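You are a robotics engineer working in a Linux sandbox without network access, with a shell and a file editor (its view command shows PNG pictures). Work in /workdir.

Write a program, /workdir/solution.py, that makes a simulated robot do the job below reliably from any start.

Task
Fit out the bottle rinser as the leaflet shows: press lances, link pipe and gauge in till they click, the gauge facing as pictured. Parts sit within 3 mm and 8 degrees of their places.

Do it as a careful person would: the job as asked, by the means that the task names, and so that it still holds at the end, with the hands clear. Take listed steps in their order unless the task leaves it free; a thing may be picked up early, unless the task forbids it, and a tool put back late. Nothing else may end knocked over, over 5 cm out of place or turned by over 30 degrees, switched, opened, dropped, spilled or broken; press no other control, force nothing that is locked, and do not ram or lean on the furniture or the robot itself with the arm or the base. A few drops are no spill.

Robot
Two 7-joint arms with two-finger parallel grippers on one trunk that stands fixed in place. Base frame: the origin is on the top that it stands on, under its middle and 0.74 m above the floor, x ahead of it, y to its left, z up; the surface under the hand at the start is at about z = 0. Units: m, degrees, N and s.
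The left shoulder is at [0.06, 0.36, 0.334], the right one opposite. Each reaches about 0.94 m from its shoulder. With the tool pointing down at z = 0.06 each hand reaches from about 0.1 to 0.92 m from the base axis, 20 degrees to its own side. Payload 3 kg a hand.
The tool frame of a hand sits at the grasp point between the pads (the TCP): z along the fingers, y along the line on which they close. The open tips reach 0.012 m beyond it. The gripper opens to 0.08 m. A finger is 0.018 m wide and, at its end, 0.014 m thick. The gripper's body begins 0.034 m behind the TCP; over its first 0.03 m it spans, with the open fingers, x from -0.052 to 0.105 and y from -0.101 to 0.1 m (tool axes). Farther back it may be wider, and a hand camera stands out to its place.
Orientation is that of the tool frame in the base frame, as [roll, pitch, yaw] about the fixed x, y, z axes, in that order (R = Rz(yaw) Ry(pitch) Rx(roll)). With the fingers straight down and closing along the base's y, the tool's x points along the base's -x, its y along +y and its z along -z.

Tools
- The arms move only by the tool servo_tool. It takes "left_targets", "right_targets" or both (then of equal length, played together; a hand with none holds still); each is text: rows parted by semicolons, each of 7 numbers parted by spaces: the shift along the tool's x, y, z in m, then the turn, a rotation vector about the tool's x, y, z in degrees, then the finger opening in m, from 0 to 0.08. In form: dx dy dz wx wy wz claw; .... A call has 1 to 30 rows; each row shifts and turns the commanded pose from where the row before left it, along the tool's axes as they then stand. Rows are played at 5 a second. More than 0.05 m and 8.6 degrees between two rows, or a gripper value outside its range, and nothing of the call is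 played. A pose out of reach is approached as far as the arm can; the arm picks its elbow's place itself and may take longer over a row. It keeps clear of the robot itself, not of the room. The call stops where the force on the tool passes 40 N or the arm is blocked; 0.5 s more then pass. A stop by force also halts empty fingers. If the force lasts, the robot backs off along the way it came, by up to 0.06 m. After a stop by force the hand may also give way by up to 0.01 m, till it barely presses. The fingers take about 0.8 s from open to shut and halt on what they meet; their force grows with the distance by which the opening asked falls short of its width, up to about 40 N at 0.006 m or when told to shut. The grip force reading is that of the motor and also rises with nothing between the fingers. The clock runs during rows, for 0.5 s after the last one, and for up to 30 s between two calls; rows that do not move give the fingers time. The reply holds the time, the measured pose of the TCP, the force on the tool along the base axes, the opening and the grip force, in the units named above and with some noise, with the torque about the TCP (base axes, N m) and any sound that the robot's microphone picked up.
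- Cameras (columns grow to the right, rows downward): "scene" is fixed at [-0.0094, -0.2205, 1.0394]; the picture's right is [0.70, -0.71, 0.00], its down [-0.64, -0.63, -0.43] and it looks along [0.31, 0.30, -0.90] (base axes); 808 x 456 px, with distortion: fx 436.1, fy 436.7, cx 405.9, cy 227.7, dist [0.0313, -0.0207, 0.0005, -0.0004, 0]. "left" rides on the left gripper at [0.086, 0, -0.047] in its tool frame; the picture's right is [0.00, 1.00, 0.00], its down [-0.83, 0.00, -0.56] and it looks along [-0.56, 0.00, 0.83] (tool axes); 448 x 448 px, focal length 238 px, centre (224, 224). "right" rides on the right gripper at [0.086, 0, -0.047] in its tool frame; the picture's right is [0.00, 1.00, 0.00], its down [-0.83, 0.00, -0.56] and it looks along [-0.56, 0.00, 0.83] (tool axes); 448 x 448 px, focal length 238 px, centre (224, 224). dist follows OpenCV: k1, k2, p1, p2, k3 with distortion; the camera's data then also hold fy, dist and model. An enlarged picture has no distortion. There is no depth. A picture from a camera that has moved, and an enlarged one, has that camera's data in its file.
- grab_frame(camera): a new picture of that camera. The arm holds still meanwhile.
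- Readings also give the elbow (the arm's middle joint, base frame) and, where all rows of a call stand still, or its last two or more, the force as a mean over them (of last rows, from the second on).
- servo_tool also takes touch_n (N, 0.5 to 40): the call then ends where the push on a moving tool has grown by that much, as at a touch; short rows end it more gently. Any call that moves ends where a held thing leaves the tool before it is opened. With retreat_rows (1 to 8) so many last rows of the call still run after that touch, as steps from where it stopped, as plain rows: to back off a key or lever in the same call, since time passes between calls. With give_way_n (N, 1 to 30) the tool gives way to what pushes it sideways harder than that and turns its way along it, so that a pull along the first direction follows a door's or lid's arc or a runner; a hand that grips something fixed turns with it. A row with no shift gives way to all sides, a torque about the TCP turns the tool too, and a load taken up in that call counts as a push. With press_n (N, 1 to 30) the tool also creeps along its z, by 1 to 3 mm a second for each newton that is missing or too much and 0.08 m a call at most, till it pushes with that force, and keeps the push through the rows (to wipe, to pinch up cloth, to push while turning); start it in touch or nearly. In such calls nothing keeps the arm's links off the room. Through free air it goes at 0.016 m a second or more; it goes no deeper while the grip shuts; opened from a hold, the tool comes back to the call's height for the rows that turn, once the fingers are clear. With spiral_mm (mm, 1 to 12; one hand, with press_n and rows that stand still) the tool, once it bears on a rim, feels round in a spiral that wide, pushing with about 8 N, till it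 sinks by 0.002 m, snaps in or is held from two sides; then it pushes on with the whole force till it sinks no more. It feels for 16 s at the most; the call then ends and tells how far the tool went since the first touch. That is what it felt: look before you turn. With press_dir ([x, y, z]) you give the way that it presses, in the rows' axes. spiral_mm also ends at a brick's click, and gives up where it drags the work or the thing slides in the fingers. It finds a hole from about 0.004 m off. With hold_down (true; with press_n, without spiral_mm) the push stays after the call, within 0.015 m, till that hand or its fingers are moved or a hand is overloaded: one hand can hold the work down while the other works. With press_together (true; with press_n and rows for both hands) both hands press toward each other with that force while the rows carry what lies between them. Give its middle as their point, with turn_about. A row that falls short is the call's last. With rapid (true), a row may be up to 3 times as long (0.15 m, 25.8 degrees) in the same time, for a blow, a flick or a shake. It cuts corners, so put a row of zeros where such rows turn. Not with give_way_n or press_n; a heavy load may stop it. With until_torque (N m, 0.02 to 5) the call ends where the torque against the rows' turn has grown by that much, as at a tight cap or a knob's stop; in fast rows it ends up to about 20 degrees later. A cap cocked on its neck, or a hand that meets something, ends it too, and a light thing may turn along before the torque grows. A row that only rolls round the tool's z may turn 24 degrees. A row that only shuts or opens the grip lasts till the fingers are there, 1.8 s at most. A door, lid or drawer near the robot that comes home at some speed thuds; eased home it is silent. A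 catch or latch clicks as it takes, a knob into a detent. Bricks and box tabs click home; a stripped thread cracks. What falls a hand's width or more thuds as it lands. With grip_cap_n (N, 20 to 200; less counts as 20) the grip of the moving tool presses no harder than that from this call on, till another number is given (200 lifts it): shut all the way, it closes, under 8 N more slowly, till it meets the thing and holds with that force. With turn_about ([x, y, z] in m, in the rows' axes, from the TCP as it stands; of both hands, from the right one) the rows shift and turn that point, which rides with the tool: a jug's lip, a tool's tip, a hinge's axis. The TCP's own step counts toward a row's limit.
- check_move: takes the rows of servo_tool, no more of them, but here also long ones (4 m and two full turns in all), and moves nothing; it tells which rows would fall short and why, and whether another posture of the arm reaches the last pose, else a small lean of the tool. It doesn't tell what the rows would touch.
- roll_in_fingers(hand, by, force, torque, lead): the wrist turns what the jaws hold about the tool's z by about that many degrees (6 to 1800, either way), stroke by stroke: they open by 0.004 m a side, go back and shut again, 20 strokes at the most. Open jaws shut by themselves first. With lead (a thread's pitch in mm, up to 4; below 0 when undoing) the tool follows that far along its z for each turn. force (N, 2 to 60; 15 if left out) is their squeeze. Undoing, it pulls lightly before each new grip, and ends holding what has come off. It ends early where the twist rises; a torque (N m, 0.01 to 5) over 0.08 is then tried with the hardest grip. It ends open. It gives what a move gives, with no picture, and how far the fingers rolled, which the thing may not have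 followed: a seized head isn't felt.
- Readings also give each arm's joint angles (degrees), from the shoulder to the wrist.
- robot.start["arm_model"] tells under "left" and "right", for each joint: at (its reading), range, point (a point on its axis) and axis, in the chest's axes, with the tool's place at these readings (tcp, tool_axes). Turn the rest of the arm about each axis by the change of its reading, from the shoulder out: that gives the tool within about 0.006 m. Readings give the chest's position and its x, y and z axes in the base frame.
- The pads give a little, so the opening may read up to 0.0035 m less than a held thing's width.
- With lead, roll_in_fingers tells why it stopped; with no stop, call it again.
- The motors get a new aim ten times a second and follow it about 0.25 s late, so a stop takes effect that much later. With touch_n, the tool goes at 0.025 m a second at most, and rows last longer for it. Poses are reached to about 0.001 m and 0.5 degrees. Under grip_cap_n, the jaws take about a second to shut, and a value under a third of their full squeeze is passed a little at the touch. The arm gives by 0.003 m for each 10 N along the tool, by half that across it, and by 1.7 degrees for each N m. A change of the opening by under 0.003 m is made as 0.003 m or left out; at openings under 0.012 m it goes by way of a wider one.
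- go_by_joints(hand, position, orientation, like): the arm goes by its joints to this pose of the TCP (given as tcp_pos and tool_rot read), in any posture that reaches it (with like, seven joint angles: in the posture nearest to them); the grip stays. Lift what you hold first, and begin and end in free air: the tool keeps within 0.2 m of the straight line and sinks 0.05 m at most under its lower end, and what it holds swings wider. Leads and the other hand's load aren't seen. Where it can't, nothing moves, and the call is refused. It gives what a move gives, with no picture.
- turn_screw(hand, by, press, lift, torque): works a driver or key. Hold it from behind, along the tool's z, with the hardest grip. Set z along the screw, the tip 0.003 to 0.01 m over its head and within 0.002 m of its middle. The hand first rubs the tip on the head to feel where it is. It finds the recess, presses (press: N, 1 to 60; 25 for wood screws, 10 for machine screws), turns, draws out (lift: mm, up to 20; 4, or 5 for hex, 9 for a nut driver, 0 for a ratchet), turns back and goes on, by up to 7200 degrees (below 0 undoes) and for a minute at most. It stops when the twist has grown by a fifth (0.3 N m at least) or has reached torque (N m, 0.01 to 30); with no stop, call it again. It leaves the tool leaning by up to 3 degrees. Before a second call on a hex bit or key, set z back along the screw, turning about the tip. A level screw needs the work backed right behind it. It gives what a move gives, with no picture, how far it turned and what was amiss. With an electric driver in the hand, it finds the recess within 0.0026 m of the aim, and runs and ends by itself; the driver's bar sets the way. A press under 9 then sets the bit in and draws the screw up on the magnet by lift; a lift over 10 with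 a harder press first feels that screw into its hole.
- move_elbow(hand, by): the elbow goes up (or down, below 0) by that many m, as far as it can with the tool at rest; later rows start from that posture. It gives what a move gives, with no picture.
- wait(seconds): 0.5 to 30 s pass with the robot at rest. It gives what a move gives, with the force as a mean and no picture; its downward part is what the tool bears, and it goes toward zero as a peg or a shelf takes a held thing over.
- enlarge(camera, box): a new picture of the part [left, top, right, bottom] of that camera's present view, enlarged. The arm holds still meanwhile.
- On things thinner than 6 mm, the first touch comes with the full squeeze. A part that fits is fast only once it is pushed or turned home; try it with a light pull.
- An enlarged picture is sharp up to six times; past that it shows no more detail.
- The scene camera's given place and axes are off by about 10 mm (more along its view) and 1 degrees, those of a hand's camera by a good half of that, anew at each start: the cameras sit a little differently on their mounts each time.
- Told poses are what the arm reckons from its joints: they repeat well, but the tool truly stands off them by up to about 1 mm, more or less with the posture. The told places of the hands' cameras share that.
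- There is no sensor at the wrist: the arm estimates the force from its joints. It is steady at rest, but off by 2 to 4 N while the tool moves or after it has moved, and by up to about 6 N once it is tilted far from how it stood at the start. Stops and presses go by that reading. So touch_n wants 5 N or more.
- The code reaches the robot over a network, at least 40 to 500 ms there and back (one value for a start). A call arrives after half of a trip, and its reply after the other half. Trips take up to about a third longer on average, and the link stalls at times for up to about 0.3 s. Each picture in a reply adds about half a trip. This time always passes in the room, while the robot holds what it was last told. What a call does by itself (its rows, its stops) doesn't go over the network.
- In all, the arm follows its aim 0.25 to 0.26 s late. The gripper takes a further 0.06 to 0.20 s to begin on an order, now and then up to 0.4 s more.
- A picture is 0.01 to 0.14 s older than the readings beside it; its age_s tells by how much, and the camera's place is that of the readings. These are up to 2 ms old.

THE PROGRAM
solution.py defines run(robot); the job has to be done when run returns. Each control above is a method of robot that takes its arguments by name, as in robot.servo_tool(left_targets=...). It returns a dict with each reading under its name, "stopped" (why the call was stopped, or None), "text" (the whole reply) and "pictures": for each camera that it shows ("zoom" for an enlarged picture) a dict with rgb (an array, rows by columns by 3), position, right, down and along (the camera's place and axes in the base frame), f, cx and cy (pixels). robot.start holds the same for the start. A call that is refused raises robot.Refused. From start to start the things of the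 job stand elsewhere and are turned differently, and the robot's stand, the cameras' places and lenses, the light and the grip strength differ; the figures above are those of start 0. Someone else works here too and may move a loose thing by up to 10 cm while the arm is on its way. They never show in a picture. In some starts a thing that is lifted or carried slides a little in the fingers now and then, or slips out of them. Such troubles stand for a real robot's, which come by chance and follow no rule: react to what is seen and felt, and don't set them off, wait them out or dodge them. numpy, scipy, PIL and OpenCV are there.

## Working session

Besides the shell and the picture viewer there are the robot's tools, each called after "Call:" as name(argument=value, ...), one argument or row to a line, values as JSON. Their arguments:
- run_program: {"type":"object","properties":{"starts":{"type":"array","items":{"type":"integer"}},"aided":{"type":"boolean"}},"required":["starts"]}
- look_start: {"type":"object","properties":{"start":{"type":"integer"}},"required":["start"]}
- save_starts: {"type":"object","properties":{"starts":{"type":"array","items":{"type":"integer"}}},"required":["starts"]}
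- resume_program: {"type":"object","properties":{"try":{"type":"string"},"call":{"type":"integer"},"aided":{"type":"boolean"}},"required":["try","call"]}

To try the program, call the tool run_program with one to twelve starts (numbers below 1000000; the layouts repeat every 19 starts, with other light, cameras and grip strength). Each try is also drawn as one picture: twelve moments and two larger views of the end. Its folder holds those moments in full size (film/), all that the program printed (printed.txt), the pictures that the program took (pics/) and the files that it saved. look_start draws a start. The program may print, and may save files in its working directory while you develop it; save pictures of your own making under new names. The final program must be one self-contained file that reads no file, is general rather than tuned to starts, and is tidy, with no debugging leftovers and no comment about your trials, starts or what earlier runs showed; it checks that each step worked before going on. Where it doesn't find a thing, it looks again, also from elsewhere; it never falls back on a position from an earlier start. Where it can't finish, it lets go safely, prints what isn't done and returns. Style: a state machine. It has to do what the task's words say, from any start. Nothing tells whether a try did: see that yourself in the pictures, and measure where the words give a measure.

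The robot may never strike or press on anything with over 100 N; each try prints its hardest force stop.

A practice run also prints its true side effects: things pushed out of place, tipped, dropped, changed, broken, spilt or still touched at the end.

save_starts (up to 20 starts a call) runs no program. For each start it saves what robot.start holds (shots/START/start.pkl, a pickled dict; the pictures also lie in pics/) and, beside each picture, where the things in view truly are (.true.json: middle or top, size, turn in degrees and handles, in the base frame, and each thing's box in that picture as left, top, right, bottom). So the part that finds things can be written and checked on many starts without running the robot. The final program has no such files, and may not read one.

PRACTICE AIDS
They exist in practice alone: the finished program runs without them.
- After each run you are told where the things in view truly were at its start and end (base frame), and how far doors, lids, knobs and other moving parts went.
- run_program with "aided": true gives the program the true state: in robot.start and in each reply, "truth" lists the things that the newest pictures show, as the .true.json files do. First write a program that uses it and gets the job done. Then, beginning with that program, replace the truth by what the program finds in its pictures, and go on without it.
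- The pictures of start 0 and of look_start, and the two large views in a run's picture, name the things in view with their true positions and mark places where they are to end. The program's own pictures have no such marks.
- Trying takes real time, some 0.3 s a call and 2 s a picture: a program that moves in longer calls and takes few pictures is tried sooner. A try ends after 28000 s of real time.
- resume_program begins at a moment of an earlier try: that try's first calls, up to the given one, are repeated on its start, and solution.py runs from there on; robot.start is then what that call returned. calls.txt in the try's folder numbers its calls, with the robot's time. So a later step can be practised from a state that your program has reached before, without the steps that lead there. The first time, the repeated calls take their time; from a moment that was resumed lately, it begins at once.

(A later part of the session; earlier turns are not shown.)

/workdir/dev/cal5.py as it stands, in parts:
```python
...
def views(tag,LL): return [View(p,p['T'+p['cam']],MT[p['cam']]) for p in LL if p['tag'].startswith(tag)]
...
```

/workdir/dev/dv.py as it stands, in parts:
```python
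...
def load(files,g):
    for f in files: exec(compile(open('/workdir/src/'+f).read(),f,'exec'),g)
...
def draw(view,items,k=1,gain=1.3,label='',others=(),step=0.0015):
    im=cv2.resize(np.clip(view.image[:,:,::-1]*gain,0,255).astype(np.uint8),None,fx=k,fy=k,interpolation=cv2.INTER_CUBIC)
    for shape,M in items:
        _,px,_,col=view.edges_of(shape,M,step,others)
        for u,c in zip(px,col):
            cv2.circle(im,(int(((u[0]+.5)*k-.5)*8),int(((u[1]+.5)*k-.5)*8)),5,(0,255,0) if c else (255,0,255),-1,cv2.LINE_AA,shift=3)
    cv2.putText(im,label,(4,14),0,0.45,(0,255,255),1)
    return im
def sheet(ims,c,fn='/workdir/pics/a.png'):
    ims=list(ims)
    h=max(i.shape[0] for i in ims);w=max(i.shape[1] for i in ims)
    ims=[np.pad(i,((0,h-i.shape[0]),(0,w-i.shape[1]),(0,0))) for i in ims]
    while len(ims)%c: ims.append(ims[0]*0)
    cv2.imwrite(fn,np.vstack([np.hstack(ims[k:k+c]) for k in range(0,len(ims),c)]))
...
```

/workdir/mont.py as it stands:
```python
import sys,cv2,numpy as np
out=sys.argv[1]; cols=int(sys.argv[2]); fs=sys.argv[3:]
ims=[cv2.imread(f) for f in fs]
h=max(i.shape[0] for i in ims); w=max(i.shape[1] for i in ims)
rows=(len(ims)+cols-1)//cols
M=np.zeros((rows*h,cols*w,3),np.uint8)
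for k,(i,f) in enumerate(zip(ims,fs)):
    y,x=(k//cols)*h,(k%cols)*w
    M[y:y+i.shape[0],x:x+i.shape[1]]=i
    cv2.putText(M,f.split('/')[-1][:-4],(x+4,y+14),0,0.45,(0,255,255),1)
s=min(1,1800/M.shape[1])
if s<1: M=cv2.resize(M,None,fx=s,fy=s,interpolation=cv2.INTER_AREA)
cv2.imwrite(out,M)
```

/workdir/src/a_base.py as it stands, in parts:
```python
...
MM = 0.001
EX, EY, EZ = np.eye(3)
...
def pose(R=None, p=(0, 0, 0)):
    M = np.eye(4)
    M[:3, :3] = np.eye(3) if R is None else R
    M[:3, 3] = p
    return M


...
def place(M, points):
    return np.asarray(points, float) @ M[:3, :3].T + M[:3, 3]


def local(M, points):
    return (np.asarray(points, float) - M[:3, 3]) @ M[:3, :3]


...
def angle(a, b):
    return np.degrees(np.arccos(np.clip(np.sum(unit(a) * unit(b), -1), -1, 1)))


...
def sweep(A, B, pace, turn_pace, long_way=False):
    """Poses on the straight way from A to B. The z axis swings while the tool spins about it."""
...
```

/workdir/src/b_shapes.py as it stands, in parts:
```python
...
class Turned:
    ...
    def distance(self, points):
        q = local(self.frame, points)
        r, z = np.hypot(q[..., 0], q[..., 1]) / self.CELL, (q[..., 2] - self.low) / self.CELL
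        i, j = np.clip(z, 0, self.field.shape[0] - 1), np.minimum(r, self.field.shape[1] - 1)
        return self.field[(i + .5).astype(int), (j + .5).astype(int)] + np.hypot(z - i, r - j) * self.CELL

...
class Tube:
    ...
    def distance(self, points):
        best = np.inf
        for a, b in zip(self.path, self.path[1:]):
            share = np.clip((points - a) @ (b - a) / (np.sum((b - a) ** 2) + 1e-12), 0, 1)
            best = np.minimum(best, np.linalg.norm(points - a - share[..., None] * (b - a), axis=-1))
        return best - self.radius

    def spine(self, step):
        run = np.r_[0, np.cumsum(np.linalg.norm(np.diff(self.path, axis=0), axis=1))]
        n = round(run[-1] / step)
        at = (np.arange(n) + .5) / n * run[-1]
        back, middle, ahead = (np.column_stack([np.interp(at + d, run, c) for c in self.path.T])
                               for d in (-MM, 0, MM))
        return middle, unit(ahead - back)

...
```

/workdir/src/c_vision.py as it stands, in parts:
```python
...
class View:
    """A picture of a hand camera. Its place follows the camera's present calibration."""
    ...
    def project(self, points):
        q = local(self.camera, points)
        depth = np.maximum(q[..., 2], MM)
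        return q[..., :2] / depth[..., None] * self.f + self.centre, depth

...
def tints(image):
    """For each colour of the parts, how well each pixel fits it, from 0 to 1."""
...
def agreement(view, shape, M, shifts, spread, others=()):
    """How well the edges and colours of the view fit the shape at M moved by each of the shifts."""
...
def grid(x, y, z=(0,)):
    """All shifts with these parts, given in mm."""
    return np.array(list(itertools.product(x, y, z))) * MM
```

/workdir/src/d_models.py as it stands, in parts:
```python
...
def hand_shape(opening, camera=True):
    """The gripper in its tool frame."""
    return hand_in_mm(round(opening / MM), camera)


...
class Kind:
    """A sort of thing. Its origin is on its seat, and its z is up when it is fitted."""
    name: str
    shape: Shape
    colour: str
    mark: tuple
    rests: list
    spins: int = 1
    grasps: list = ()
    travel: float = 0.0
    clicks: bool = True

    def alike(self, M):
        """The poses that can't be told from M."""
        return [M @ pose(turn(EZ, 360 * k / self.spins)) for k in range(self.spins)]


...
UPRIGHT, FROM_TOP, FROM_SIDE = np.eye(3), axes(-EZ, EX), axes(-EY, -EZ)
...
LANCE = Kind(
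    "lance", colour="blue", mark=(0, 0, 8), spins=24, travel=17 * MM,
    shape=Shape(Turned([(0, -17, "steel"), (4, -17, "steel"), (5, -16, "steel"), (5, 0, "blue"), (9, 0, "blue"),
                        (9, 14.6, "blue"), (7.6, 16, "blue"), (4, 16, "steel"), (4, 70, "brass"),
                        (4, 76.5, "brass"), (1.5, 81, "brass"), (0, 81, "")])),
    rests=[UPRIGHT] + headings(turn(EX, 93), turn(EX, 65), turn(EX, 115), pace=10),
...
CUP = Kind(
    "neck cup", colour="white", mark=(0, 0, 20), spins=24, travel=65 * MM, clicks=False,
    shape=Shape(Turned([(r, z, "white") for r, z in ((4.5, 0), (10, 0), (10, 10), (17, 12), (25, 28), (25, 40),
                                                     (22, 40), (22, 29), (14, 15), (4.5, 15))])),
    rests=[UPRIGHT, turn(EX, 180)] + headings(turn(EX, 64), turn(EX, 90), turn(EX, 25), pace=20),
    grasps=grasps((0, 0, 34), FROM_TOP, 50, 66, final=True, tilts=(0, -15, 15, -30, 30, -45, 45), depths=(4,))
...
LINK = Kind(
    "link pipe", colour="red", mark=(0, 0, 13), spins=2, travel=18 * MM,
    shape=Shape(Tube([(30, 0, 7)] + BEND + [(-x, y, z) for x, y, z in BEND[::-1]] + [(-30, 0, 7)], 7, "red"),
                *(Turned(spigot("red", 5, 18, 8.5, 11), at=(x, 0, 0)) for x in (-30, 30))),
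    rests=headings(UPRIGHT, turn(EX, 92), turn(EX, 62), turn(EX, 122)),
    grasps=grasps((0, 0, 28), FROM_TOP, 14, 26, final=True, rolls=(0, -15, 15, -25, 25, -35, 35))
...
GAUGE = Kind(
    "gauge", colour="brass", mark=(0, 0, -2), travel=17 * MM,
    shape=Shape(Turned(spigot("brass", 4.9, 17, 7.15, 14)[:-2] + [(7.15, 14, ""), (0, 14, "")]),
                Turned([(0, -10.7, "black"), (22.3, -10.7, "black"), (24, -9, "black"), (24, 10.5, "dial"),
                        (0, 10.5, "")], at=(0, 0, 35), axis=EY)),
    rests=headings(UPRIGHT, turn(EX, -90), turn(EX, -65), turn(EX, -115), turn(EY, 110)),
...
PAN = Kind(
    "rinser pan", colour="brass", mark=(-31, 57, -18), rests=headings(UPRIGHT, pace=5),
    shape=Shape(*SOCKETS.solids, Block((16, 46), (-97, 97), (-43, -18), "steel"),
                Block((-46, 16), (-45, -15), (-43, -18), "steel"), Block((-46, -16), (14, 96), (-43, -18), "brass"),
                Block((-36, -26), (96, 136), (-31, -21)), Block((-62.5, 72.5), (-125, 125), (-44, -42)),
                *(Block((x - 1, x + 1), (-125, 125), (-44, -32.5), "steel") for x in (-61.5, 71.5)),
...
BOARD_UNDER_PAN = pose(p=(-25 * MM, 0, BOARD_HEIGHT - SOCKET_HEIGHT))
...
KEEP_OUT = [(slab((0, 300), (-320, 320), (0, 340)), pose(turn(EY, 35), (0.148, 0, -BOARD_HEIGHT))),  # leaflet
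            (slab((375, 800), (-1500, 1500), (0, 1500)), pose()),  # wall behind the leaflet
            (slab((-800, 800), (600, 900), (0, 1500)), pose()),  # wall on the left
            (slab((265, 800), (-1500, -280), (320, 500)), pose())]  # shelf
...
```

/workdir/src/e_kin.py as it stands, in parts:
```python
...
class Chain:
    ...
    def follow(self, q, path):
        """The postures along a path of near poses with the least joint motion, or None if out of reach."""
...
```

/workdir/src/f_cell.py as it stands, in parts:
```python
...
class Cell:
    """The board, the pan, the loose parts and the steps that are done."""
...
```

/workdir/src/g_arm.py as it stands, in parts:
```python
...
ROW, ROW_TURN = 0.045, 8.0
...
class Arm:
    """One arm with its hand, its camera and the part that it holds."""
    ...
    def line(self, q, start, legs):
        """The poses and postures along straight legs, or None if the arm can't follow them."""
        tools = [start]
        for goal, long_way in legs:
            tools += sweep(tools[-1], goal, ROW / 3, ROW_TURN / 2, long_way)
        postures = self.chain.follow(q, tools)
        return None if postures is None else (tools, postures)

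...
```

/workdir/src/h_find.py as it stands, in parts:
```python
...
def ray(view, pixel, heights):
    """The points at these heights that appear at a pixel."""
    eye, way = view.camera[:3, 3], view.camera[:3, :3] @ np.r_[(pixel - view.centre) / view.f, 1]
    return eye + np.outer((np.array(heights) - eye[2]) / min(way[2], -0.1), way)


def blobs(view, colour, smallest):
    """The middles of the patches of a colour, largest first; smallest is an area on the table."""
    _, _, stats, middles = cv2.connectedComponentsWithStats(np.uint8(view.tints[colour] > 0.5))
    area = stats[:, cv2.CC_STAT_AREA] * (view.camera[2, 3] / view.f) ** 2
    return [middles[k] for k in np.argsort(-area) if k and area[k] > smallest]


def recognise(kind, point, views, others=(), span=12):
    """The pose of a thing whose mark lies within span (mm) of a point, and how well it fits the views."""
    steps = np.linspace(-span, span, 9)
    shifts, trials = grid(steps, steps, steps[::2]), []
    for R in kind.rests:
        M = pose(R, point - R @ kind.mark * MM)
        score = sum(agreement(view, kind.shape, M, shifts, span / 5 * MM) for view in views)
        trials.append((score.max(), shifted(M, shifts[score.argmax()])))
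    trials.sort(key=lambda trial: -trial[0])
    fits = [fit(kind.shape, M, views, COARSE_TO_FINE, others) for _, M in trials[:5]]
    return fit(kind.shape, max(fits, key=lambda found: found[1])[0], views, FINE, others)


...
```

View /workdir/runs/008_start2/film.png

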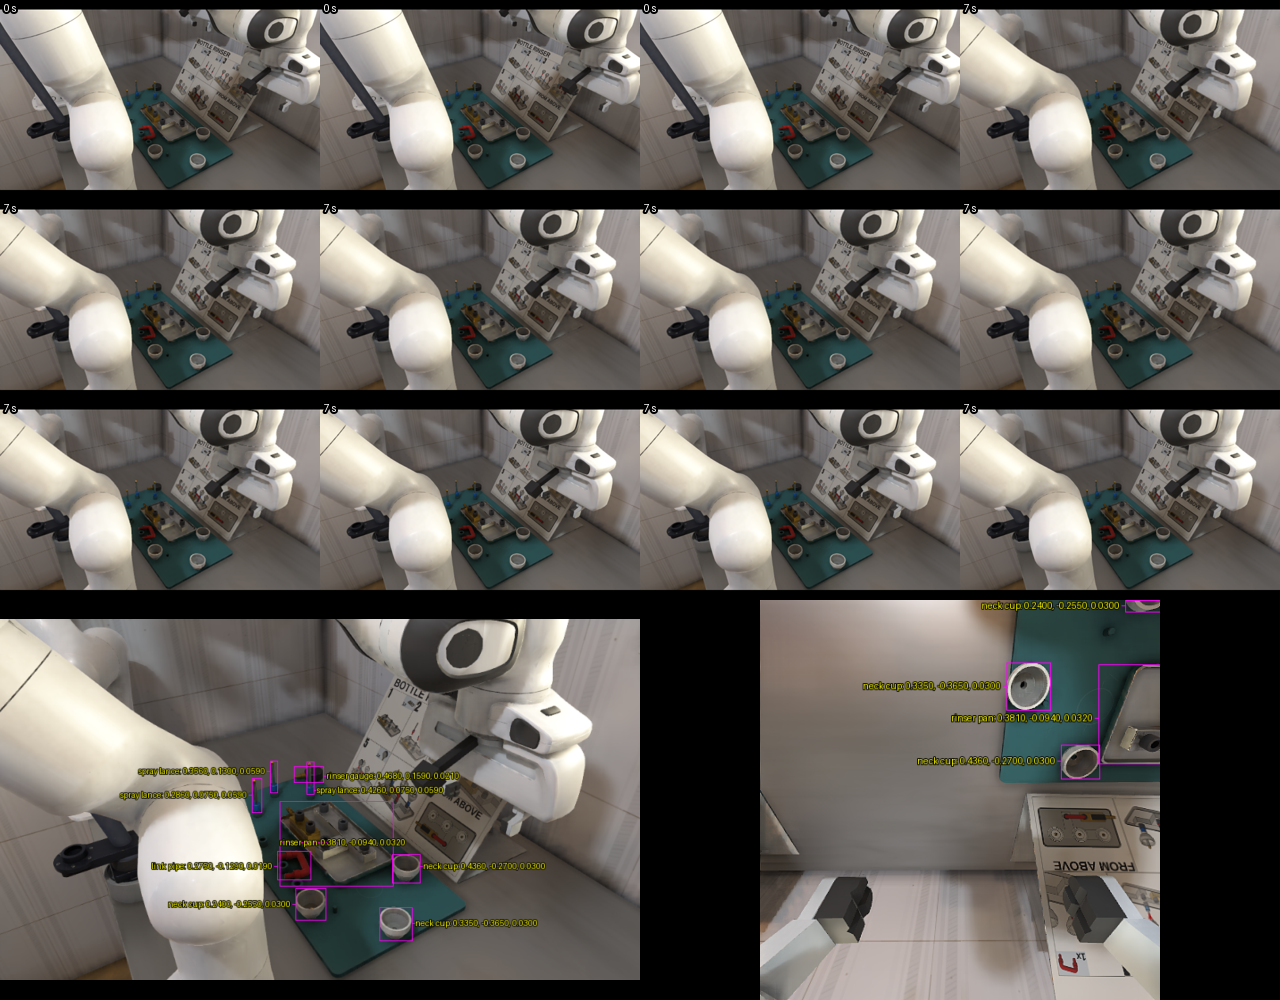

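```bash
cd /workdir; cat runs/008_start2/calls.txt; python3 - <<'E'
import pickle,numpy as np
for s in range(19):
    d=pickle.load(open(f'/workdir/shots/{s}/start.pkl','rb')); print(s,d['left_tcp_pos'],d['right_tcp_pos'],d['left_joint angles'])
E
```

```text
1 2.4 s servo_tool
2 4.1 s servo_tool
3 7.2 s servo_tool
0 [0.6041, 0.2324, 0.3571] [0.5218, -0.2284, 0.3346] [8.5, 0.9, 4.7, 113.7, -0.1, 65.4, 13.2]
1 [0.6309, 0.0017, 0.3137] [0.5058, -0.4424, 0.2679] [27.5, 23.2, 5.6, 89.4, -2.4, 67.4, 33.5]
2 [0.6281, 0.0125, 0.3438] [0.4948, -0.4449, 0.2712] [27.3, 20.8, 5.0, 88.7, -1.9, 70.7, 32.7]
3 [0.6402, 0.1637, 0.3575] [0.6096, -0.2906, 0.2942] [11.7, 10.3, 7.6, 101.6, -1.4, 68.2, 19.7]
4 [0.5678, 0.1103, 0.2548] [0.4029, -0.3893, 0.3474] [22.9, 8.0, 3.4, 120.4, -0.7, 51.6, 26.7]
5 [0.6667, 0.1126, 0.2865] [0.5076, -0.2962, 0.2697] [18.9, 20.8, 3.8, 97.1, -1.5, 62.1, 23.2]
6 [0.5823, 0.2114, 0.3051] [0.5892, -0.2417, 0.3427] [9.7, 0.8, 6.2, 121.7, -0.1, 57.5, 16.0]
7 [0.4665, 0.5209, 0.3628] [0.4856, 0.0007, 0.2867] [-21.0, -20.5, -0.5, 135.7, -0.2, 64.7, -21.4]
8 [0.4987, 0.2232, 0.3155] [0.495, -0.1608, 0.3439] [8.8, -14.1, 8.2, 136.7, 2.4, 57.3, 15.5]
9 [0.6231, 0.2337, 0.3295] [0.4529, -0.2417, 0.3543] [8.2, 5.2, 4.6, 112.5, -0.5, 62.4, 13.0]
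10 [0.6453, 0.1863, 0.2526] [0.4219, -0.3041, 0.2958] [11.7, 15.4, 5.2, 110.4, -1.7, 54.3, 17.5]
11 [0.5532, 0.0842, 0.2942] [0.5164, -0.4701, 0.2889] [23.5, 5.1, 5.8, 117.9, -0.5, 57.0, 29.6]
12 [0.5316, 0.1437, 0.2886] [0.5165, -0.2803, 0.2611] [20.0, -2.1, 4.6, 127.8, 0.2, 54.2, 24.5]
13 [0.5517, 0.1735, 0.3474] [0.5789, -0.3488, 0.346] [13.3, -4.5, 7.3, 121.5, 0.6, 62.8, 20.4]
14 [0.6178, 0.1922, 0.2721] [0.5617, -0.3275, 0.2978] [14.1, 9.4, 2.8, 115.7, -0.5, 54.9, 17.1]
15 [0.647, 0.156, 0.3162] [0.4811, -0.3119, 0.3483] [13.7, 13.5, 6.0, 103.3, -1.6, 63.3, 20.2]
16 [0.6252, 0.234, 0.3538] [0.4922, -0.2497, 0.3317] [7.6, 4.5, 5.1, 109.6, -0.4, 65.9, 12.9]
17 [0.5248, 0.1964, 0.2549] [0.5632, -0.3246, 0.2668] [-6.2, -4.0, 25.5, 135.1, 2.3, 48.5, 17.7]
18 [0.6216, 0.224, 0.359] [0.435, -0.2753, 0.2543] [8.9, 4.1, 4.8, 109.4, -0.3, 66.4, 13.9]
```

```bash
cd /workdir; cat > dev/t1.py <<'E'
from dv import *
load(sorted(os.listdir('src')),globals())
for s in(2,1,4):
    d=pickle.load(open(f'shots/{s}/start.pkl','rb'))
    cell=Cell(); a=Arm(None,'left',d,cell)
    T=a.tool; B=pose(T[:3,:3],[0.38,T[1,3],max(T[2,3],0.3)])
    q=a.line(a.joints,T,[(B,False)])[1][-1]
    path=sweep(B,a.rest,ROW,ROW_TURN); Q=a.chain.follow(q,path)
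    print(s,len(path)); print(np.c_[a.chain.spine(Q)[:,1],a.chain.spine(Q)[:,2]][4:].round(3))
E
python3 dev/t1.py; python3 mont.py pics/a.png 2 shots/2/pics/000_scene.png shots/1/pics/000_scene.png; ls runs/008_start2/film
```

```text
2 11
[[-0.053  0.424  0.633  0.282  0.224  0.676]
 [-0.066  0.432  0.626  0.275  0.253  0.701]
 [-0.076  0.439  0.62   0.268  0.282  0.727]
 [-0.082  0.443  0.616  0.262  0.311  0.752]
 [-0.085  0.446  0.613  0.256  0.34   0.777]
 [-0.085  0.448  0.613  0.25   0.368  0.802]
 [-0.082  0.449  0.614  0.244  0.396  0.827]]
1 11
[[-0.052  0.423  0.634  0.282  0.218  0.66 ]
 [-0.066  0.432  0.626  0.275  0.249  0.688]
 [-0.077  0.439  0.62   0.269  0.279  0.716]
 [-0.084  0.443  0.615  0.262  0.309  0.743]
 [-0.087  0.446  0.613  0.256  0.338  0.771]
 [-0.086  0.448  0.613  0.25   0.367  0.799]
 [-0.082  0.449  0.614  0.244  0.396  0.827]]
4 10
[[-0.086  0.428  0.618  0.274  0.278  0.667]
 [-0.093  0.431  0.613  0.267  0.302  0.699]
 [-0.097  0.433  0.611  0.261  0.325  0.731]
 [-0.097  0.434  0.611  0.255  0.348  0.763]
 [-0.093  0.434  0.613  0.249  0.37   0.795]
 [-0.086  0.434  0.617  0.243  0.392  0.827]]
00_0s.png
01_0s.png
02_0s.png
03_7s.png
04_7s.png
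05_7s.png
06_7s.png
07_7s.png
08_7s.png
09_7s.png
10_7s.png
11_7s.png
```

View /workdir/pics/a.png

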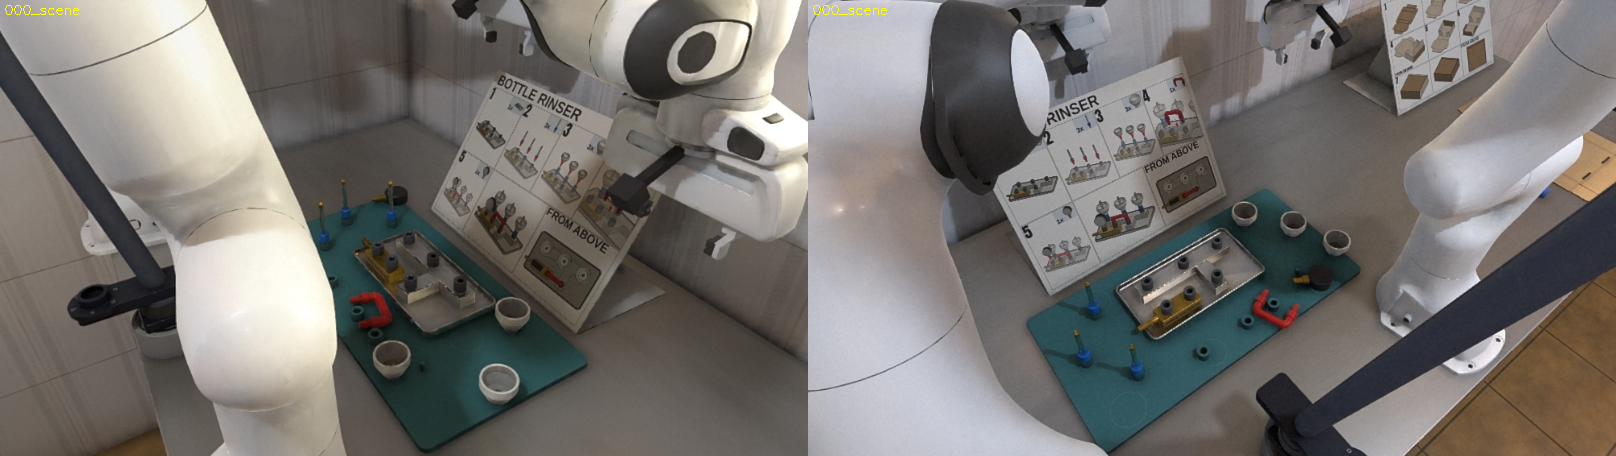

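```bash
cd /workdir; cat > dev/sv.py <<'E'
from dv import *
load(sorted(f for f in os.listdir('/workdir/src')),globals())
def data(run):
    D=pickle.load(open(run+'/log.pkl','rb'))
    for e in D['log']:
        e['view']=View(e['pic'],e['tool'],D['mounts'][e['cam']],[(hand_shape(e['w'],False),e['tool'],MM),(hand_shape(0.08),e['other'],MM)]) if e['tag'][-1] in 'AB' or e['tag']=='first' else None
    return D
RUNS=[r for r in sorted(glob.glob('/workdir/runs/00[78]_*')) if not r.endswith('start2')]
E
cat > dev/t2.py <<'E'
from sv import *
ims=[]
for r in RUNS[:12]:
    D=data(r); v=[e['view'] for e in D['log'] if e['tag']==('wideA' if len(ims)%2 else 'wideB')][0]
    im=np.clip(v.image[:,:,::-1],0,255).astype(np.uint8).copy()
    for c,col in(('red',(0,255,255)),('blue',(255,255,0)),('brass',(255,0,255))):
        cs,_=cv2.findContours(cv2.dilate(np.uint8(v.tints[c]>0.5),np.ones((3,3))),cv2.RETR_EXTERNAL,cv2.CHAIN_APPROX_NONE); cv2.drawContours(im,cs,-1,col,1)
    cv2.putText(im,r.split('_')[-1],(4,14),0,0.5,(0,255,255),1); ims.append(im[:340])
sheet(ims,4)
E
python3 dev/t2.py
```

```text
(no output)
```

View /workdir/pics/a.png

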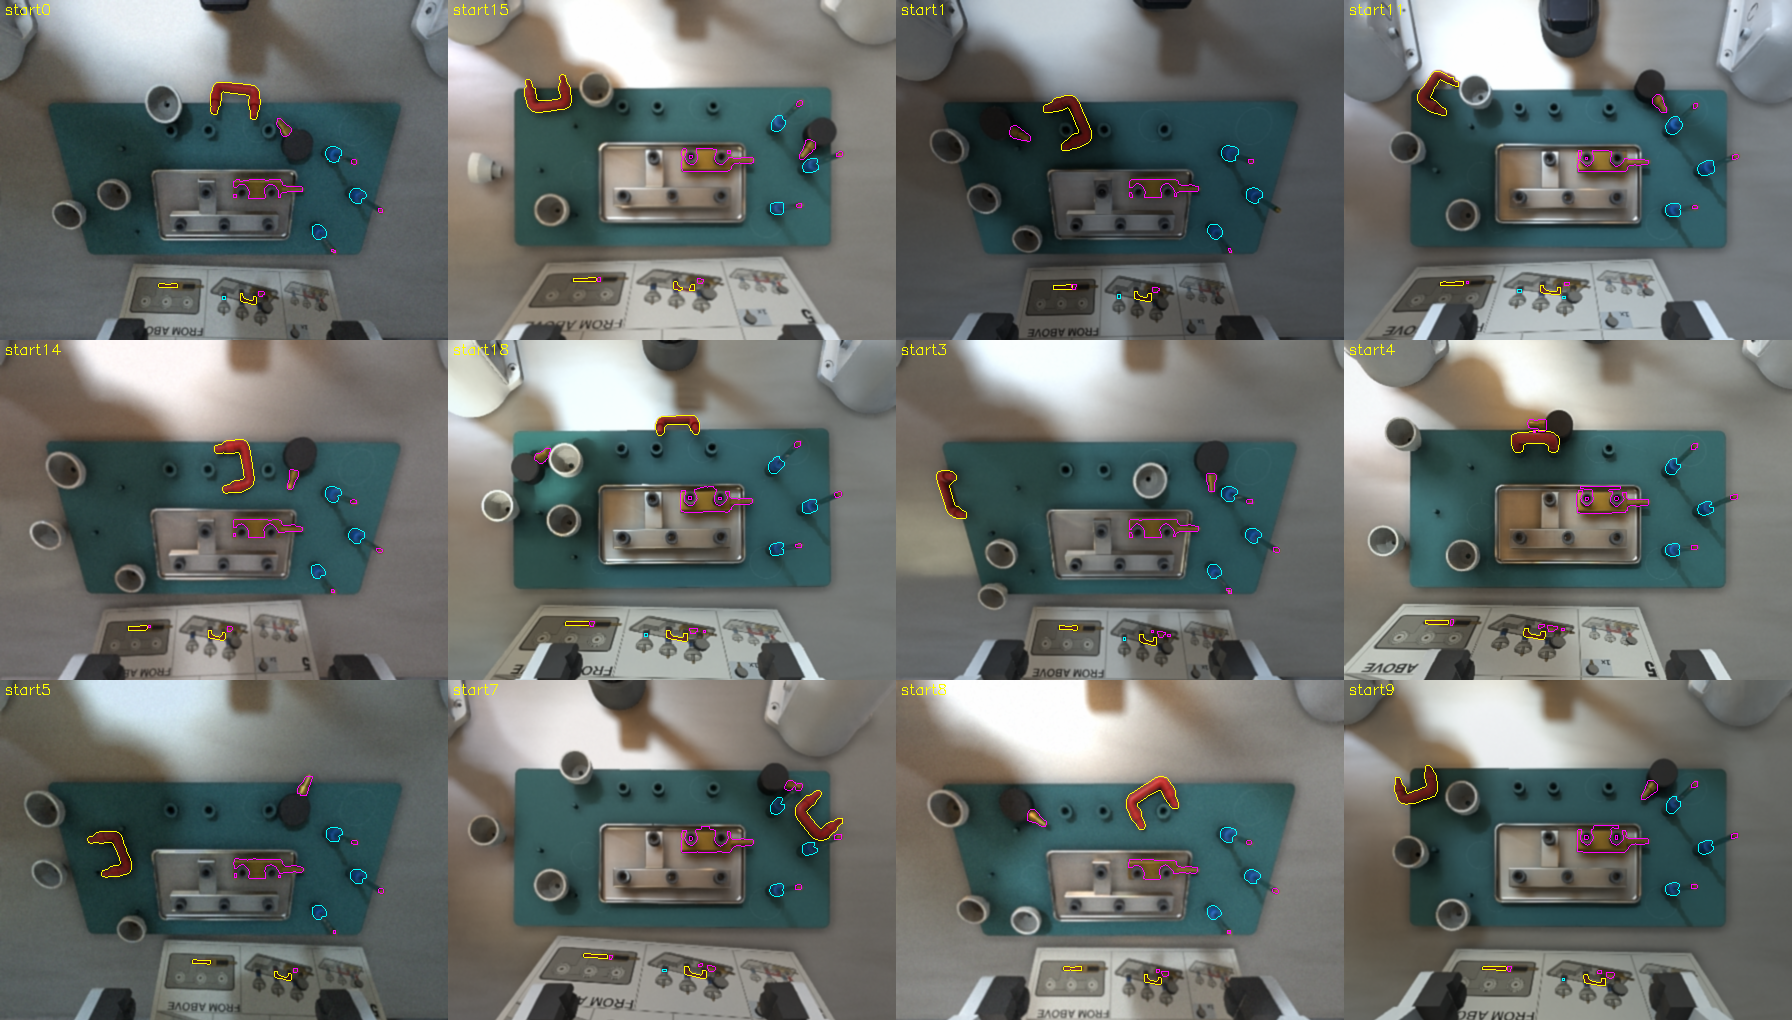

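```bash
cd /workdir; python3 - <<'E'
p='/workdir/src/h_find.py'; s=open(p).read()
s=s.replace('''def recognise(''','''def coloured_spots(kind, views):
    """Where the patches of a kind's colour are, from two views."""
    heights = np.arange(0, 0.1, 2 * MM)
    for view, second in (views, views[::-1]):
        partners = np.reshape(blobs(second, kind.colour, kind.patch), (-1, 2))
        for pixel in blobs(view, kind.colour, kind.patch):
            points = ray(view, pixel, heights)
            miss = np.linalg.norm(second.project(points)[0][:, None] - partners, axis=2).min(1, initial=99)
            yield points[miss.argmin()] if miss.min() < 6 else ray(view, pixel, [0.02])[0]


def round_spots(kind, views, middle, rests):
    """Where the outline of a kind shows in the views around a point, best first."""
    shifts, spots = grid(*[np.arange(-48, 49, 4)] * 2), []
    for tile, R in itertools.product(grid(range(-250, 251, 100), range(-400, 401, 100)), rests):
        M = pose(R, middle * [1, 1, 0] + tile + 0.025 * EZ - R @ kind.mark * MM)
        score = np.mean([agreement(view, kind.shape, M, shifts, 3 * MM) for view in views], 0).reshape(25, 25)
        peaks = np.flatnonzero((score == cv2.dilate(score, np.ones((9, 9)))) & (score > 0.3))
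        spots += [(score.flat[k], place(M, np.array(kind.mark) * MM) + shifts[k]) for k in peaks]
    return sorted(spots, key=lambda spot: -spot[0])


def recognise(''')
open(p,'w').write(s)
p='/workdir/src/d_models.py'; s=open(p).read()
s=s.replace('''    rests: list
''','''    rests: list
    patch: float = 0.0
''')
s=s.replace('colour="blue", mark=(0, 0, 8),','colour="blue", mark=(0, 0, 8), patch=70e-6,').replace('colour="red", mark=(0, 0, 13),','colour="red", mark=(0, 0, 13), patch=350e-6,').replace('colour="brass", mark=(0, 0, -2),','colour="brass", mark=(0, 0, -2), patch=60e-6,').replace('mark=(-31, 57, -18),','mark=(-31, 57, -18), patch=400e-6,')
open(p,'w').write(s)
E
cat > dev/t2.py <<'E'
from sv import *
NAME={'neck cup':CUP,'link pipe':LINK,'rinser gauge':GAUGE,'spray lance':LANCE}
for r in RUNS:
    D=data(r); W=[e['view'] for e in D['log'] if e['tag'].startswith('wide')]
    truth=[t for e in D['log'] if e['tag']=='wideA' for t in e['truth'] if t['name'] in NAME]
    t0=time.time(); sp=round_spots(CUP,W,D['pan'][:3,3]-[.025,0,0],[UPRIGHT]); 
    out=[];seen=[]
    for s,p in sp:
        if any(np.linalg.norm(p-q)<0.03 for q in seen): continue
        seen.append(p); t=min(truth,key=lambda t:np.linalg.norm(p[:2]-t['centre'][:2])); d=np.linalg.norm(p[:2]-t['centre'][:2])
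        out.append('%.2f:%s'%(s,t['name'].split()[-1]+'%d'%(d*1000) if d<0.03 else ('pan' if PAN.shape.distance(local(D['pan'],p))<0.02 else '(%.2f,%.2f)'%tuple(p[:2]-D['pan'][:2,3]))))
    print(r.split('_')[-1],'%.1fs'%(time.time()-t0),' '.join(out[:11]))
E
python3 dev/t2.py
```

```text
start0 1.1s 0.85:cup5 0.83:cup1 0.78:cup1 0.56:gauge12 0.47:pan 0.45:pan 0.44:(0.18,0.01) 0.43:(-0.27,0.27) 0.43:(0.18,-0.07) 0.40:(0.19,0.15) 0.40:pan
start15 1.1s 0.90:cup3 0.86:cup2 0.55:gauge11 0.49:(0.17,0.12) 0.47:pan 0.46:pan 0.46:(0.18,-0.02) 0.44:(0.18,-0.10) 0.42:cup8 0.42:pan 0.41:(0.18,0.03)
start1 1.1s 0.89:cup2 0.89:cup5 0.82:cup0 0.51:(0.18,0.15) 0.47:(0.18,0.00) 0.46:pan 0.44:gauge3 0.43:pan 0.43:(0.19,0.20) 0.42:(0.18,-0.07) 0.42:pan
start11 1.2s 0.88:cup2 0.83:cup2 0.79:cup2 0.55:gauge14 0.47:pan 0.47:(0.17,0.07) 0.47:(0.18,-0.06) 0.45:pan 0.43:(-0.23,0.28) 0.42:(0.18,-0.03) 0.42:(0.18,-0.15)
start14 1.1s 0.89:cup2 0.79:cup4 0.77:cup3 0.56:gauge7 0.46:(0.20,-0.18) 0.46:pan 0.46:(0.18,-0.05) 0.46:pan 0.45:(0.17,0.08) 0.43:(0.24,-0.24) 0.41:(0.19,-0.13)
start18 1.1s 0.90:cup2 0.88:cup2 0.86:cup6 0.55:gauge14 0.52:(0.22,0.19) 0.49:(-0.27,0.27) 0.49:pan 0.49:pan 0.47:(-0.26,-0.28) 0.46:(0.18,-0.03) 0.45:(0.19,0.10)
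start3 1.1s 0.92:cup3 0.88:cup1 0.78:cup5 0.53:gauge11 0.48:pan 0.47:pan 0.45:(0.19,0.02) 0.42:(0.19,-0.06) 0.41:pan 0.41:pan 0.39:pan
start4 1.1s 0.88:cup1 0.84:cup3 0.82:cup3 0.56:gauge16 0.48:(0.19,0.04) 0.48:pan 0.46:(0.18,-0.09) 0.44:pan 0.44:pan 0.43:pan 0.40:(0.19,-0.06)
start5 1.1s 0.82:cup3 0.77:cup2 0.75:cup1 0.51:gauge16 0.46:pan 0.44:pan 0.42:(0.17,0.08) 0.40:pan 0.40:(0.24,-0.18) 0.38:pan 0.38:pan
start7 1.2s 0.89:cup4 0.82:cup1 0.75:cup3 0.59:gauge22 0.46:(0.19,0.14) 0.46:(0.18,-0.00) 0.46:pan 0.45:pan 0.44:(0.18,-0.08) 0.43:pan 0.40:pan
start8 1.2s 0.87:cup2 0.86:cup3 0.81:cup5 0.49:gauge3 0.46:pan 0.46:pan 0.45:(0.19,0.03) 0.41:pan 0.41:pan 0.41:(0.19,0.08) 0.41:pan
start9 1.2s 0.90:cup3 0.86:cup5 0.81:cup5 0.54:gauge3 0.48:pan 0.47:pan 0.45:(0.19,0.01) 0.44:(0.20,-0.08) 0.42:(0.20,0.14) 0.42:pan 0.40:pan
```

```bash
cd /workdir; cat > dev/t3.py <<'E'
from sv import *
NAME={'neck cup':CUP,'link pipe':LINK,'rinser gauge':GAUGE,'spray lance':LANCE}
def desc(k,M,t):
    c=place(M,k.shape.middle); return '%s %d°/%d'%(np.round((c-t['centre'])*1000).astype(int).tolist(),angle(M[:3,2],EZ),t['tilt'])
ims=[]
for r in RUNS[int(sys.argv[1])::2]:
    D=data(r); W=[e['view'] for e in D['log'] if e['tag'].startswith('wide')]
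    truth=[t for e in D['log'] if e['tag']=='wideA' for t in e['truth'] if t['name'] in NAME]
    known=[(PAN.shape,D['pan'])]; wedge=(KEEP_OUT[0][0],D['pan']@BOARD_UNDER_PAN@KEEP_OUT[0][1])
    for k in(LANCE,LINK,GAUGE,CUP):
        spots=list(coloured_spots(k,W)) if k is not CUP else [p for _,p in round_spots(CUP,W,D['pan'][:3,3]-[.025,0,0],[UPRIGHT])]
        tried=[];n=0
        for p in spots:
            if any(np.linalg.norm(p-q)<0.02 for q in tried) or min(s.distance(local(M,p)) for s,M in known)<0.008 or wedge[0].distance(local(wedge[1],p))<-0.01: continue
            tried.append(p); t0=time.time(); M,met=recognise(k,p,W,known,span=12 if k is not CUP else 16); dt=time.time()-t0
            ag=np.mean([agreement(v,k.shape,M,np.zeros((1,3)),MM,known)[0] for v in W])
            t=min((t for t in truth if NAME[t['name']] is k),key=lambda t:np.linalg.norm(p-t['centre']))
            if np.linalg.norm(p-t['centre'])<0.05:
                Z=[e['view'] for e in D['log'] if e['tag'][:-1]==t['name'] and np.linalg.norm(e['target'][0]-t['centre'])<0.002]
                M2,met2=recognise(k,place(M,np.array(k.mark)*MM),Z,known,span=6)
                ag2=np.mean([agreement(v,k.shape,M2,np.zeros((1,3)),MM,known)[0] for v in Z])
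                if k is not LANCE or met<0.8 or met2<0.8 or angle(M2[:3,2],EZ)>2: print(r.split('_')[-1],k.name,'%.1fs wide %.2f %.2f'%(dt,met,ag),desc(k,M,t),'zoom %.2f %.2f'%(met2,ag2),desc(k,M2,t))
                known.append((k.shape,M2))
            else:
                n+=1
                if met>0.6 or ag>0.5: print('    false',k.name,(p-D['pan'][:3,3]).round(2),'%.2f %.2f'%(met,ag))
            if n>3: break
E
(python3 dev/t3.py 0 > /tmp/a.txt & python3 dev/t3.py 1 > /tmp/b.txt; wait; cat /tmp/a.txt /tmp/b.txt) 2>&1 | cut -c1-150
```

```text
start0 link pipe 2.5s wide 0.94 0.65 [2, 0, 2] 126°/125 zoom 0.90 0.87 [2, 0, 2] 125°/125
    false link pipe [ 0.52 -0.22 -0.03] 0.97 0.23
start0 gauge 1.6s wide 0.86 0.54 [1, 0, 1] 95°/90 zoom 0.85 0.75 [1, -1, 2] 90°/90
start0 neck cup 0.9s wide 0.96 0.80 [0, 0, 1] 0°/0 zoom 0.59 0.91 [0, 1, 2] 0°/0
start0 neck cup 0.9s wide 0.93 0.84 [0, 1, 1] 1°/0 zoom 0.60 0.70 [2, -6, 3] 29°/0
start0 neck cup 1.0s wide 0.82 0.70 [0, 0, 1] 0°/0 zoom 0.99 0.91 [0, 0, 1] 0°/0
    false neck cup [-0.27  0.27 -0.03] 0.71 0.36
    false neck cup [-0.27 -0.28 -0.03] 0.70 0.34
    false neck cup [-0.2   0.03 -0.03] 0.64 0.24
    false neck cup [-0.27  0.01 -0.03] 0.62 0.26
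start1 link pipe 2.7s wide 0.97 0.59 [2, -2, 0] 94°/95 zoom 0.94 0.91 [2, -2, 1] 94°/95
    false link pipe [ 0.52 -0.23 -0.03] 0.95 0.14
start1 gauge 1.7s wide 0.96 0.58 [-1, -1, 1] 97°/90 zoom 0.81 0.82 [0, 0, 1] 90°/90
start1 neck cup 1.0s wide 0.98 0.86 [1, 0, 0] 1°/0 zoom 0.98 0.93 [0, 0, 1] 0°/0
start1 neck cup 0.9s wide 0.98 0.85 [1, 0, 0] 0°/0 zoom 0.99 0.94 [1, 0, 1] 0°/0
start1 neck cup 0.9s wide 0.88 0.78 [1, 0, 1] 0°/0 zoom 0.97 0.91 [1, 0, 1] 0°/0
    false neck cup [-0.26 -0.23 -0.03] 0.65 0.33
    false neck cup [ 0.15  0.14 -0.03] 0.76 0.41
start14 lance 1.4s wide 0.79 0.35 [0, -1, -11] 0°/0 zoom 0.94 0.77 [0, -1, 1] 0°/0
start14 link pipe 2.5s wide 0.96 0.51 [1, -2, 0] 94°/95 zoom 0.90 0.85 [1, -2, 0] 94°/95
start14 gauge 1.6s wide 0.85 0.55 [-1, -1, 1] 94°/90 zoom 0.81 0.83 [-1, -1, 0] 90°/90
start14 neck cup 1.0s wide 0.95 0.83 [-1, 0, 1] 3°/0 zoom 0.98 0.92 [0, -1, 0] 0°/0
start14 neck cup 0.9s wide 0.93 0.81 [0, 0, 0] 0°/0 zoom 0.94 0.90 [0, 0, 1] 0°/0
start14 neck cup 1.0s wide 0.98 0.68 [0, -1, 1] 0°/0 zoom 0.95 0.88 [0, -1, 1] 0°/0
start3 link pipe 2.5s wide 0.89 0.69 [0, 1, 1] 127°/126 zoom 0.78 0.89 [0, 1, 2] 125°/126
    false link pipe [ 0.52 -0.22 -0.03] 0.91 0.25
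start3 gauge 1.6s wide 0.84 0.62 [0, 1, -2] 86°/90 zoom 0.63 0.85 [0, 0, 1] 92°/90
    false gauge [-0.04  0.06  0.01] 0.64 0.29
start3 neck cup 1.0s wide 0.96 0.86 [0, 0, 0] 0°/0 zoom 0.88 0.94 [0, 0, 1] 0°/0
start3 neck cup 0.9s wide 0.98 0.86 [0, 0, 0] 0°/0 zoom 0.95 0.95 [0, 0, 0] 0°/0
start3 neck cup 1.0s wide 0.91 0.79 [0, 1, 1] 1°/0 zoom 0.95 0.91 [0, 0, 1] 0°/0
start5 link pipe 2.4s wide 0.99 0.63 [0, 0, 2] 90°/95 zoom 0.98 0.83 [1, 0, 1] 94°/95
    false link pipe [ 0.49 -0.12 -0.03] 0.91 0.23
start5 gauge 1.6s wide 0.81 0.51 [0, 1, 1] 87°/90 zoom 0.91 0.79 [0, 0, 1] 90°/90
start5 neck cup 1.0s wide 0.94 0.82 [0, 0, 1] 2°/0 zoom 0.97 0.91 [-1, 0, 1] 0°/0
start5 neck cup 0.9s wide 0.85 0.74 [-1, 1, 1] 0°/0 zoom 0.93 0.89 [0, 1, 2] 0°/0
start5 neck cup 1.0s wide 0.95 0.64 [-1, 0, 1] 0°/0 zoom 0.98 0.88 [-1, 1, 2] 0°/0
start8 link pipe 2.7s wide 0.92 0.60 [0, 1, 0] 95°/95 zoom 0.86 0.84 [0, 1, -1] 94°/95
    false link pipe [ 0.52 -0.2  -0.03] 0.94 0.22
start8 gauge 1.8s wide 0.77 0.41 [1, -2, 0] 93°/90 zoom 0.83 0.74 [0, -1, -1] 89°/90
start8 neck cup 1.1s wide 0.90 0.77 [0, -1, 0] 7°/0 zoom 0.36 0.89 [0, -1, -1] 1°/0
start8 neck cup 1.1s wide 0.93 0.79 [0, -1, -1] 0°/0 zoom 0.46 0.66 [-2, -8, 0] 30°/0
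start8 neck cup 1.0s wide 0.91 0.77 [-1, -1, -1] 0°/0 zoom 0.96 0.90 [0, -1, -1] 0°/0
start15 link pipe 2.4s wide 0.97 0.61 [-1, -2, 0] 91°/95 zoom 0.97 0.90 [-1, -1, 1] 94°/95
    false link pipe [ 0.51 -0.27 -0.03] 0.97 0.13
start15 gauge 1.6s wide 0.87 0.56 [-1, 1, 2] 95°/90 zoom 0.83 0.83 [-1, 1, 1] 91°/90
start15 neck cup 1.0s wide 0.95 0.83 [0, 2, 2] 2°/0 zoom 0.98 0.94 [0, 1, 1] 0°/0
start15 neck cup 0.9s wide 0.91 0.81 [1, -1, 0] 1°/0 zoom 0.99 0.93 [0, 0, 1] 0°/0
start15 neck cup 0.9s wide 0.94 0.56 [1, 0, 2] 58°/64 zoom 0.86 0.78 [0, 1, 2] 63°/64
start15 neck cup 0.9s wide 0.63 0.36 [-1, -8, 0] 49°/64 zoom 0.87 0.78 [0, 1, 2] 63°/64
    false neck cup [ 0.15 -0.1  -0.03] 0.71 0.41
start11 link pipe 2.6s wide 0.89 0.57 [0, 1, 1] 83°/82 zoom 0.68 0.78 [0, 2, 2] 79°/82
start11 gauge 1.7s wide 0.94 0.61 [-1, -1, 3] 96°/90 zoom 0.73 0.83 [0, -1, 2] 90°/90
start11 neck cup 1.0s wide 0.94 0.84 [-1, 1, 2] 2°/0 zoom 0.74 0.92 [-1, 1, 2] 1°/0
start11 neck cup 0.9s wide 0.93 0.79 [0, 1, 2] 0°/0 zoom 0.60 0.86 [0, 2, 2] 2°/0
start11 neck cup 0.9s wide 0.87 0.72 [2, -6, 2] 23°/0 zoom 0.68 0.93 [0, 0, 3] 0°/0
    false neck cup [-0.23  0.28 -0.03] 0.62 0.36
    false neck cup [-0.23 -0.28 -0.03] 0.75 0.36
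    false neck cup [-0.26  0.31 -0.03] 0.64 0.37
    false neck cup [-0.26 -0.31 -0.03] 0.69 0.34
start18 link pipe 2.6s wide 0.95 0.73 [1, 0, 0] 126°/126 zoom 0.84 0.91 [1, 0, 0] 125°/126
    false link pipe [ 0.51 -0.3  -0.03] 0.88 0.20
start18 gauge 1.7s wide 0.94 0.56 [0, -1, 1] 95°/90 zoom 0.79 0.81 [0, -1, 0] 92°/90
start18 neck cup 1.1s wide 0.94 0.84 [0, 0, 0] 1°/0 zoom 0.99 0.94 [1, 0, 0] 0°/0
start18 neck cup 1.0s wide 0.94 0.83 [1, -1, 0] 1°/0 zoom 0.98 0.94 [0, 0, -1] 0°/0
start18 neck cup 1.0s wide 0.97 0.81 [1, -1, 0] 0°/0 zoom 0.97 0.92 [1, 0, 0] 0°/0
    false neck cup [-0.27  0.27 -0.03] 0.65 0.36
    false neck cup [-0.26 -0.28 -0.03] 0.74 0.39
start4 link pipe 2.7s wide 0.91 0.72 [1, 1, -1] 1°/0 zoom 0.90 0.89 [1, 1, -1] 0°/0
start4 gauge 1.8s wide 0.93 0.64 [-2, 0, -3] 94°/90 zoom 0.84 0.88 [0, 1, 0] 90°/90
start4 neck cup 0.9s wide 0.98 0.87 [1, 1, 1] 0°/0 zoom 0.98 0.94 [0, 1, 1] 0°/0
start4 neck cup 1.0s wide 0.96 0.75 [1, 2, 1] 0°/0 zoom 0.34 0.91 [1, 2, 2] 1°/0
start4 neck cup 0.9s wide 0.90 0.79 [1, 1, 1] 0°/0 zoom 0.11 0.94 [1, 2, 1] 0°/0
    false neck cup [ 0.15 -0.15 -0.03] 0.78 0.43
start7 link pipe 2.6s wide 0.93 0.69 [1, 0, 1] 90°/95 zoom 0.88 0.89 [0, 1, 1] 95°/95
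    false link pipe [ 0.5  -0.26 -0.03] 0.91 0.25
start7 gauge 1.6s wide 0.95 0.66 [1, 0, 0] 89°/90 zoom 0.82 0.86 [1, 0, 1] 88°/90
start7 neck cup 1.1s wide 0.96 0.85 [0, 0, 1] 0°/0 zoom 0.99 0.94 [0, 0, 1] 0°/0
start7 neck cup 0.9s wide 0.86 0.71 [2, -6, 1] 24°/0 zoom 0.98 0.94 [0, 0, 1] 0°/0
start7 neck cup 1.0s wide 0.96 0.68 [0, 0, 2] 1°/0 zoom 0.79 0.89 [0, 0, 1] 0°/0
    false neck cup [-0.27  0.17 -0.03] 0.78 0.46
start9 link pipe 2.6s wide 0.95 0.63 [-1, -2, 0] 80°/82 zoom 0.93 0.88 [-1, -1, 0] 81°/82
    false link pipe [ 0.53 -0.24 -0.03] 0.93 0.22
start9 gauge 1.7s wide 0.83 0.45 [0, 4, -7] 80°/90 zoom 0.84 0.81 [-1, 0, 1] 92°/90
start9 neck cup 1.0s wide 0.94 0.87 [1, 0, 0] 1°/0 zoom 0.98 0.93 [0, 0, 1] 0°/0
start9 neck cup 1.0s wide 0.97 0.81 [0, -1, 0] 0°/0 zoom 0.98 0.94 [0, 0, 1] 0°/0
start9 neck cup 1.1s wide 0.91 0.81 [0, 0, 1] 2°/0 zoom 0.97 0.94 [0, 0, 1] 0°/0
```

```bash
cd /workdir; cat > dev/t4.py <<'E'
from sv import *
ims=[]
for r,tags in(('runs/008_start4',('neck cupA','neck cupB')),('runs/008_start8',('neck cupA','neck cupB'))):
    D=data(r)
    for e in D['log']:
        if e['tag'] in tags: ims.append(cv2.resize(draw(e['view'],[],1,1.0,'%s f%d'%(e['tag'],e['pic']['f'])),None,fx=.66,fy=.66,interpolation=cv2.INTER_AREA))
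sheet(ims,6)
E
python3 dev/t4.py
```

```text
(no output)
```

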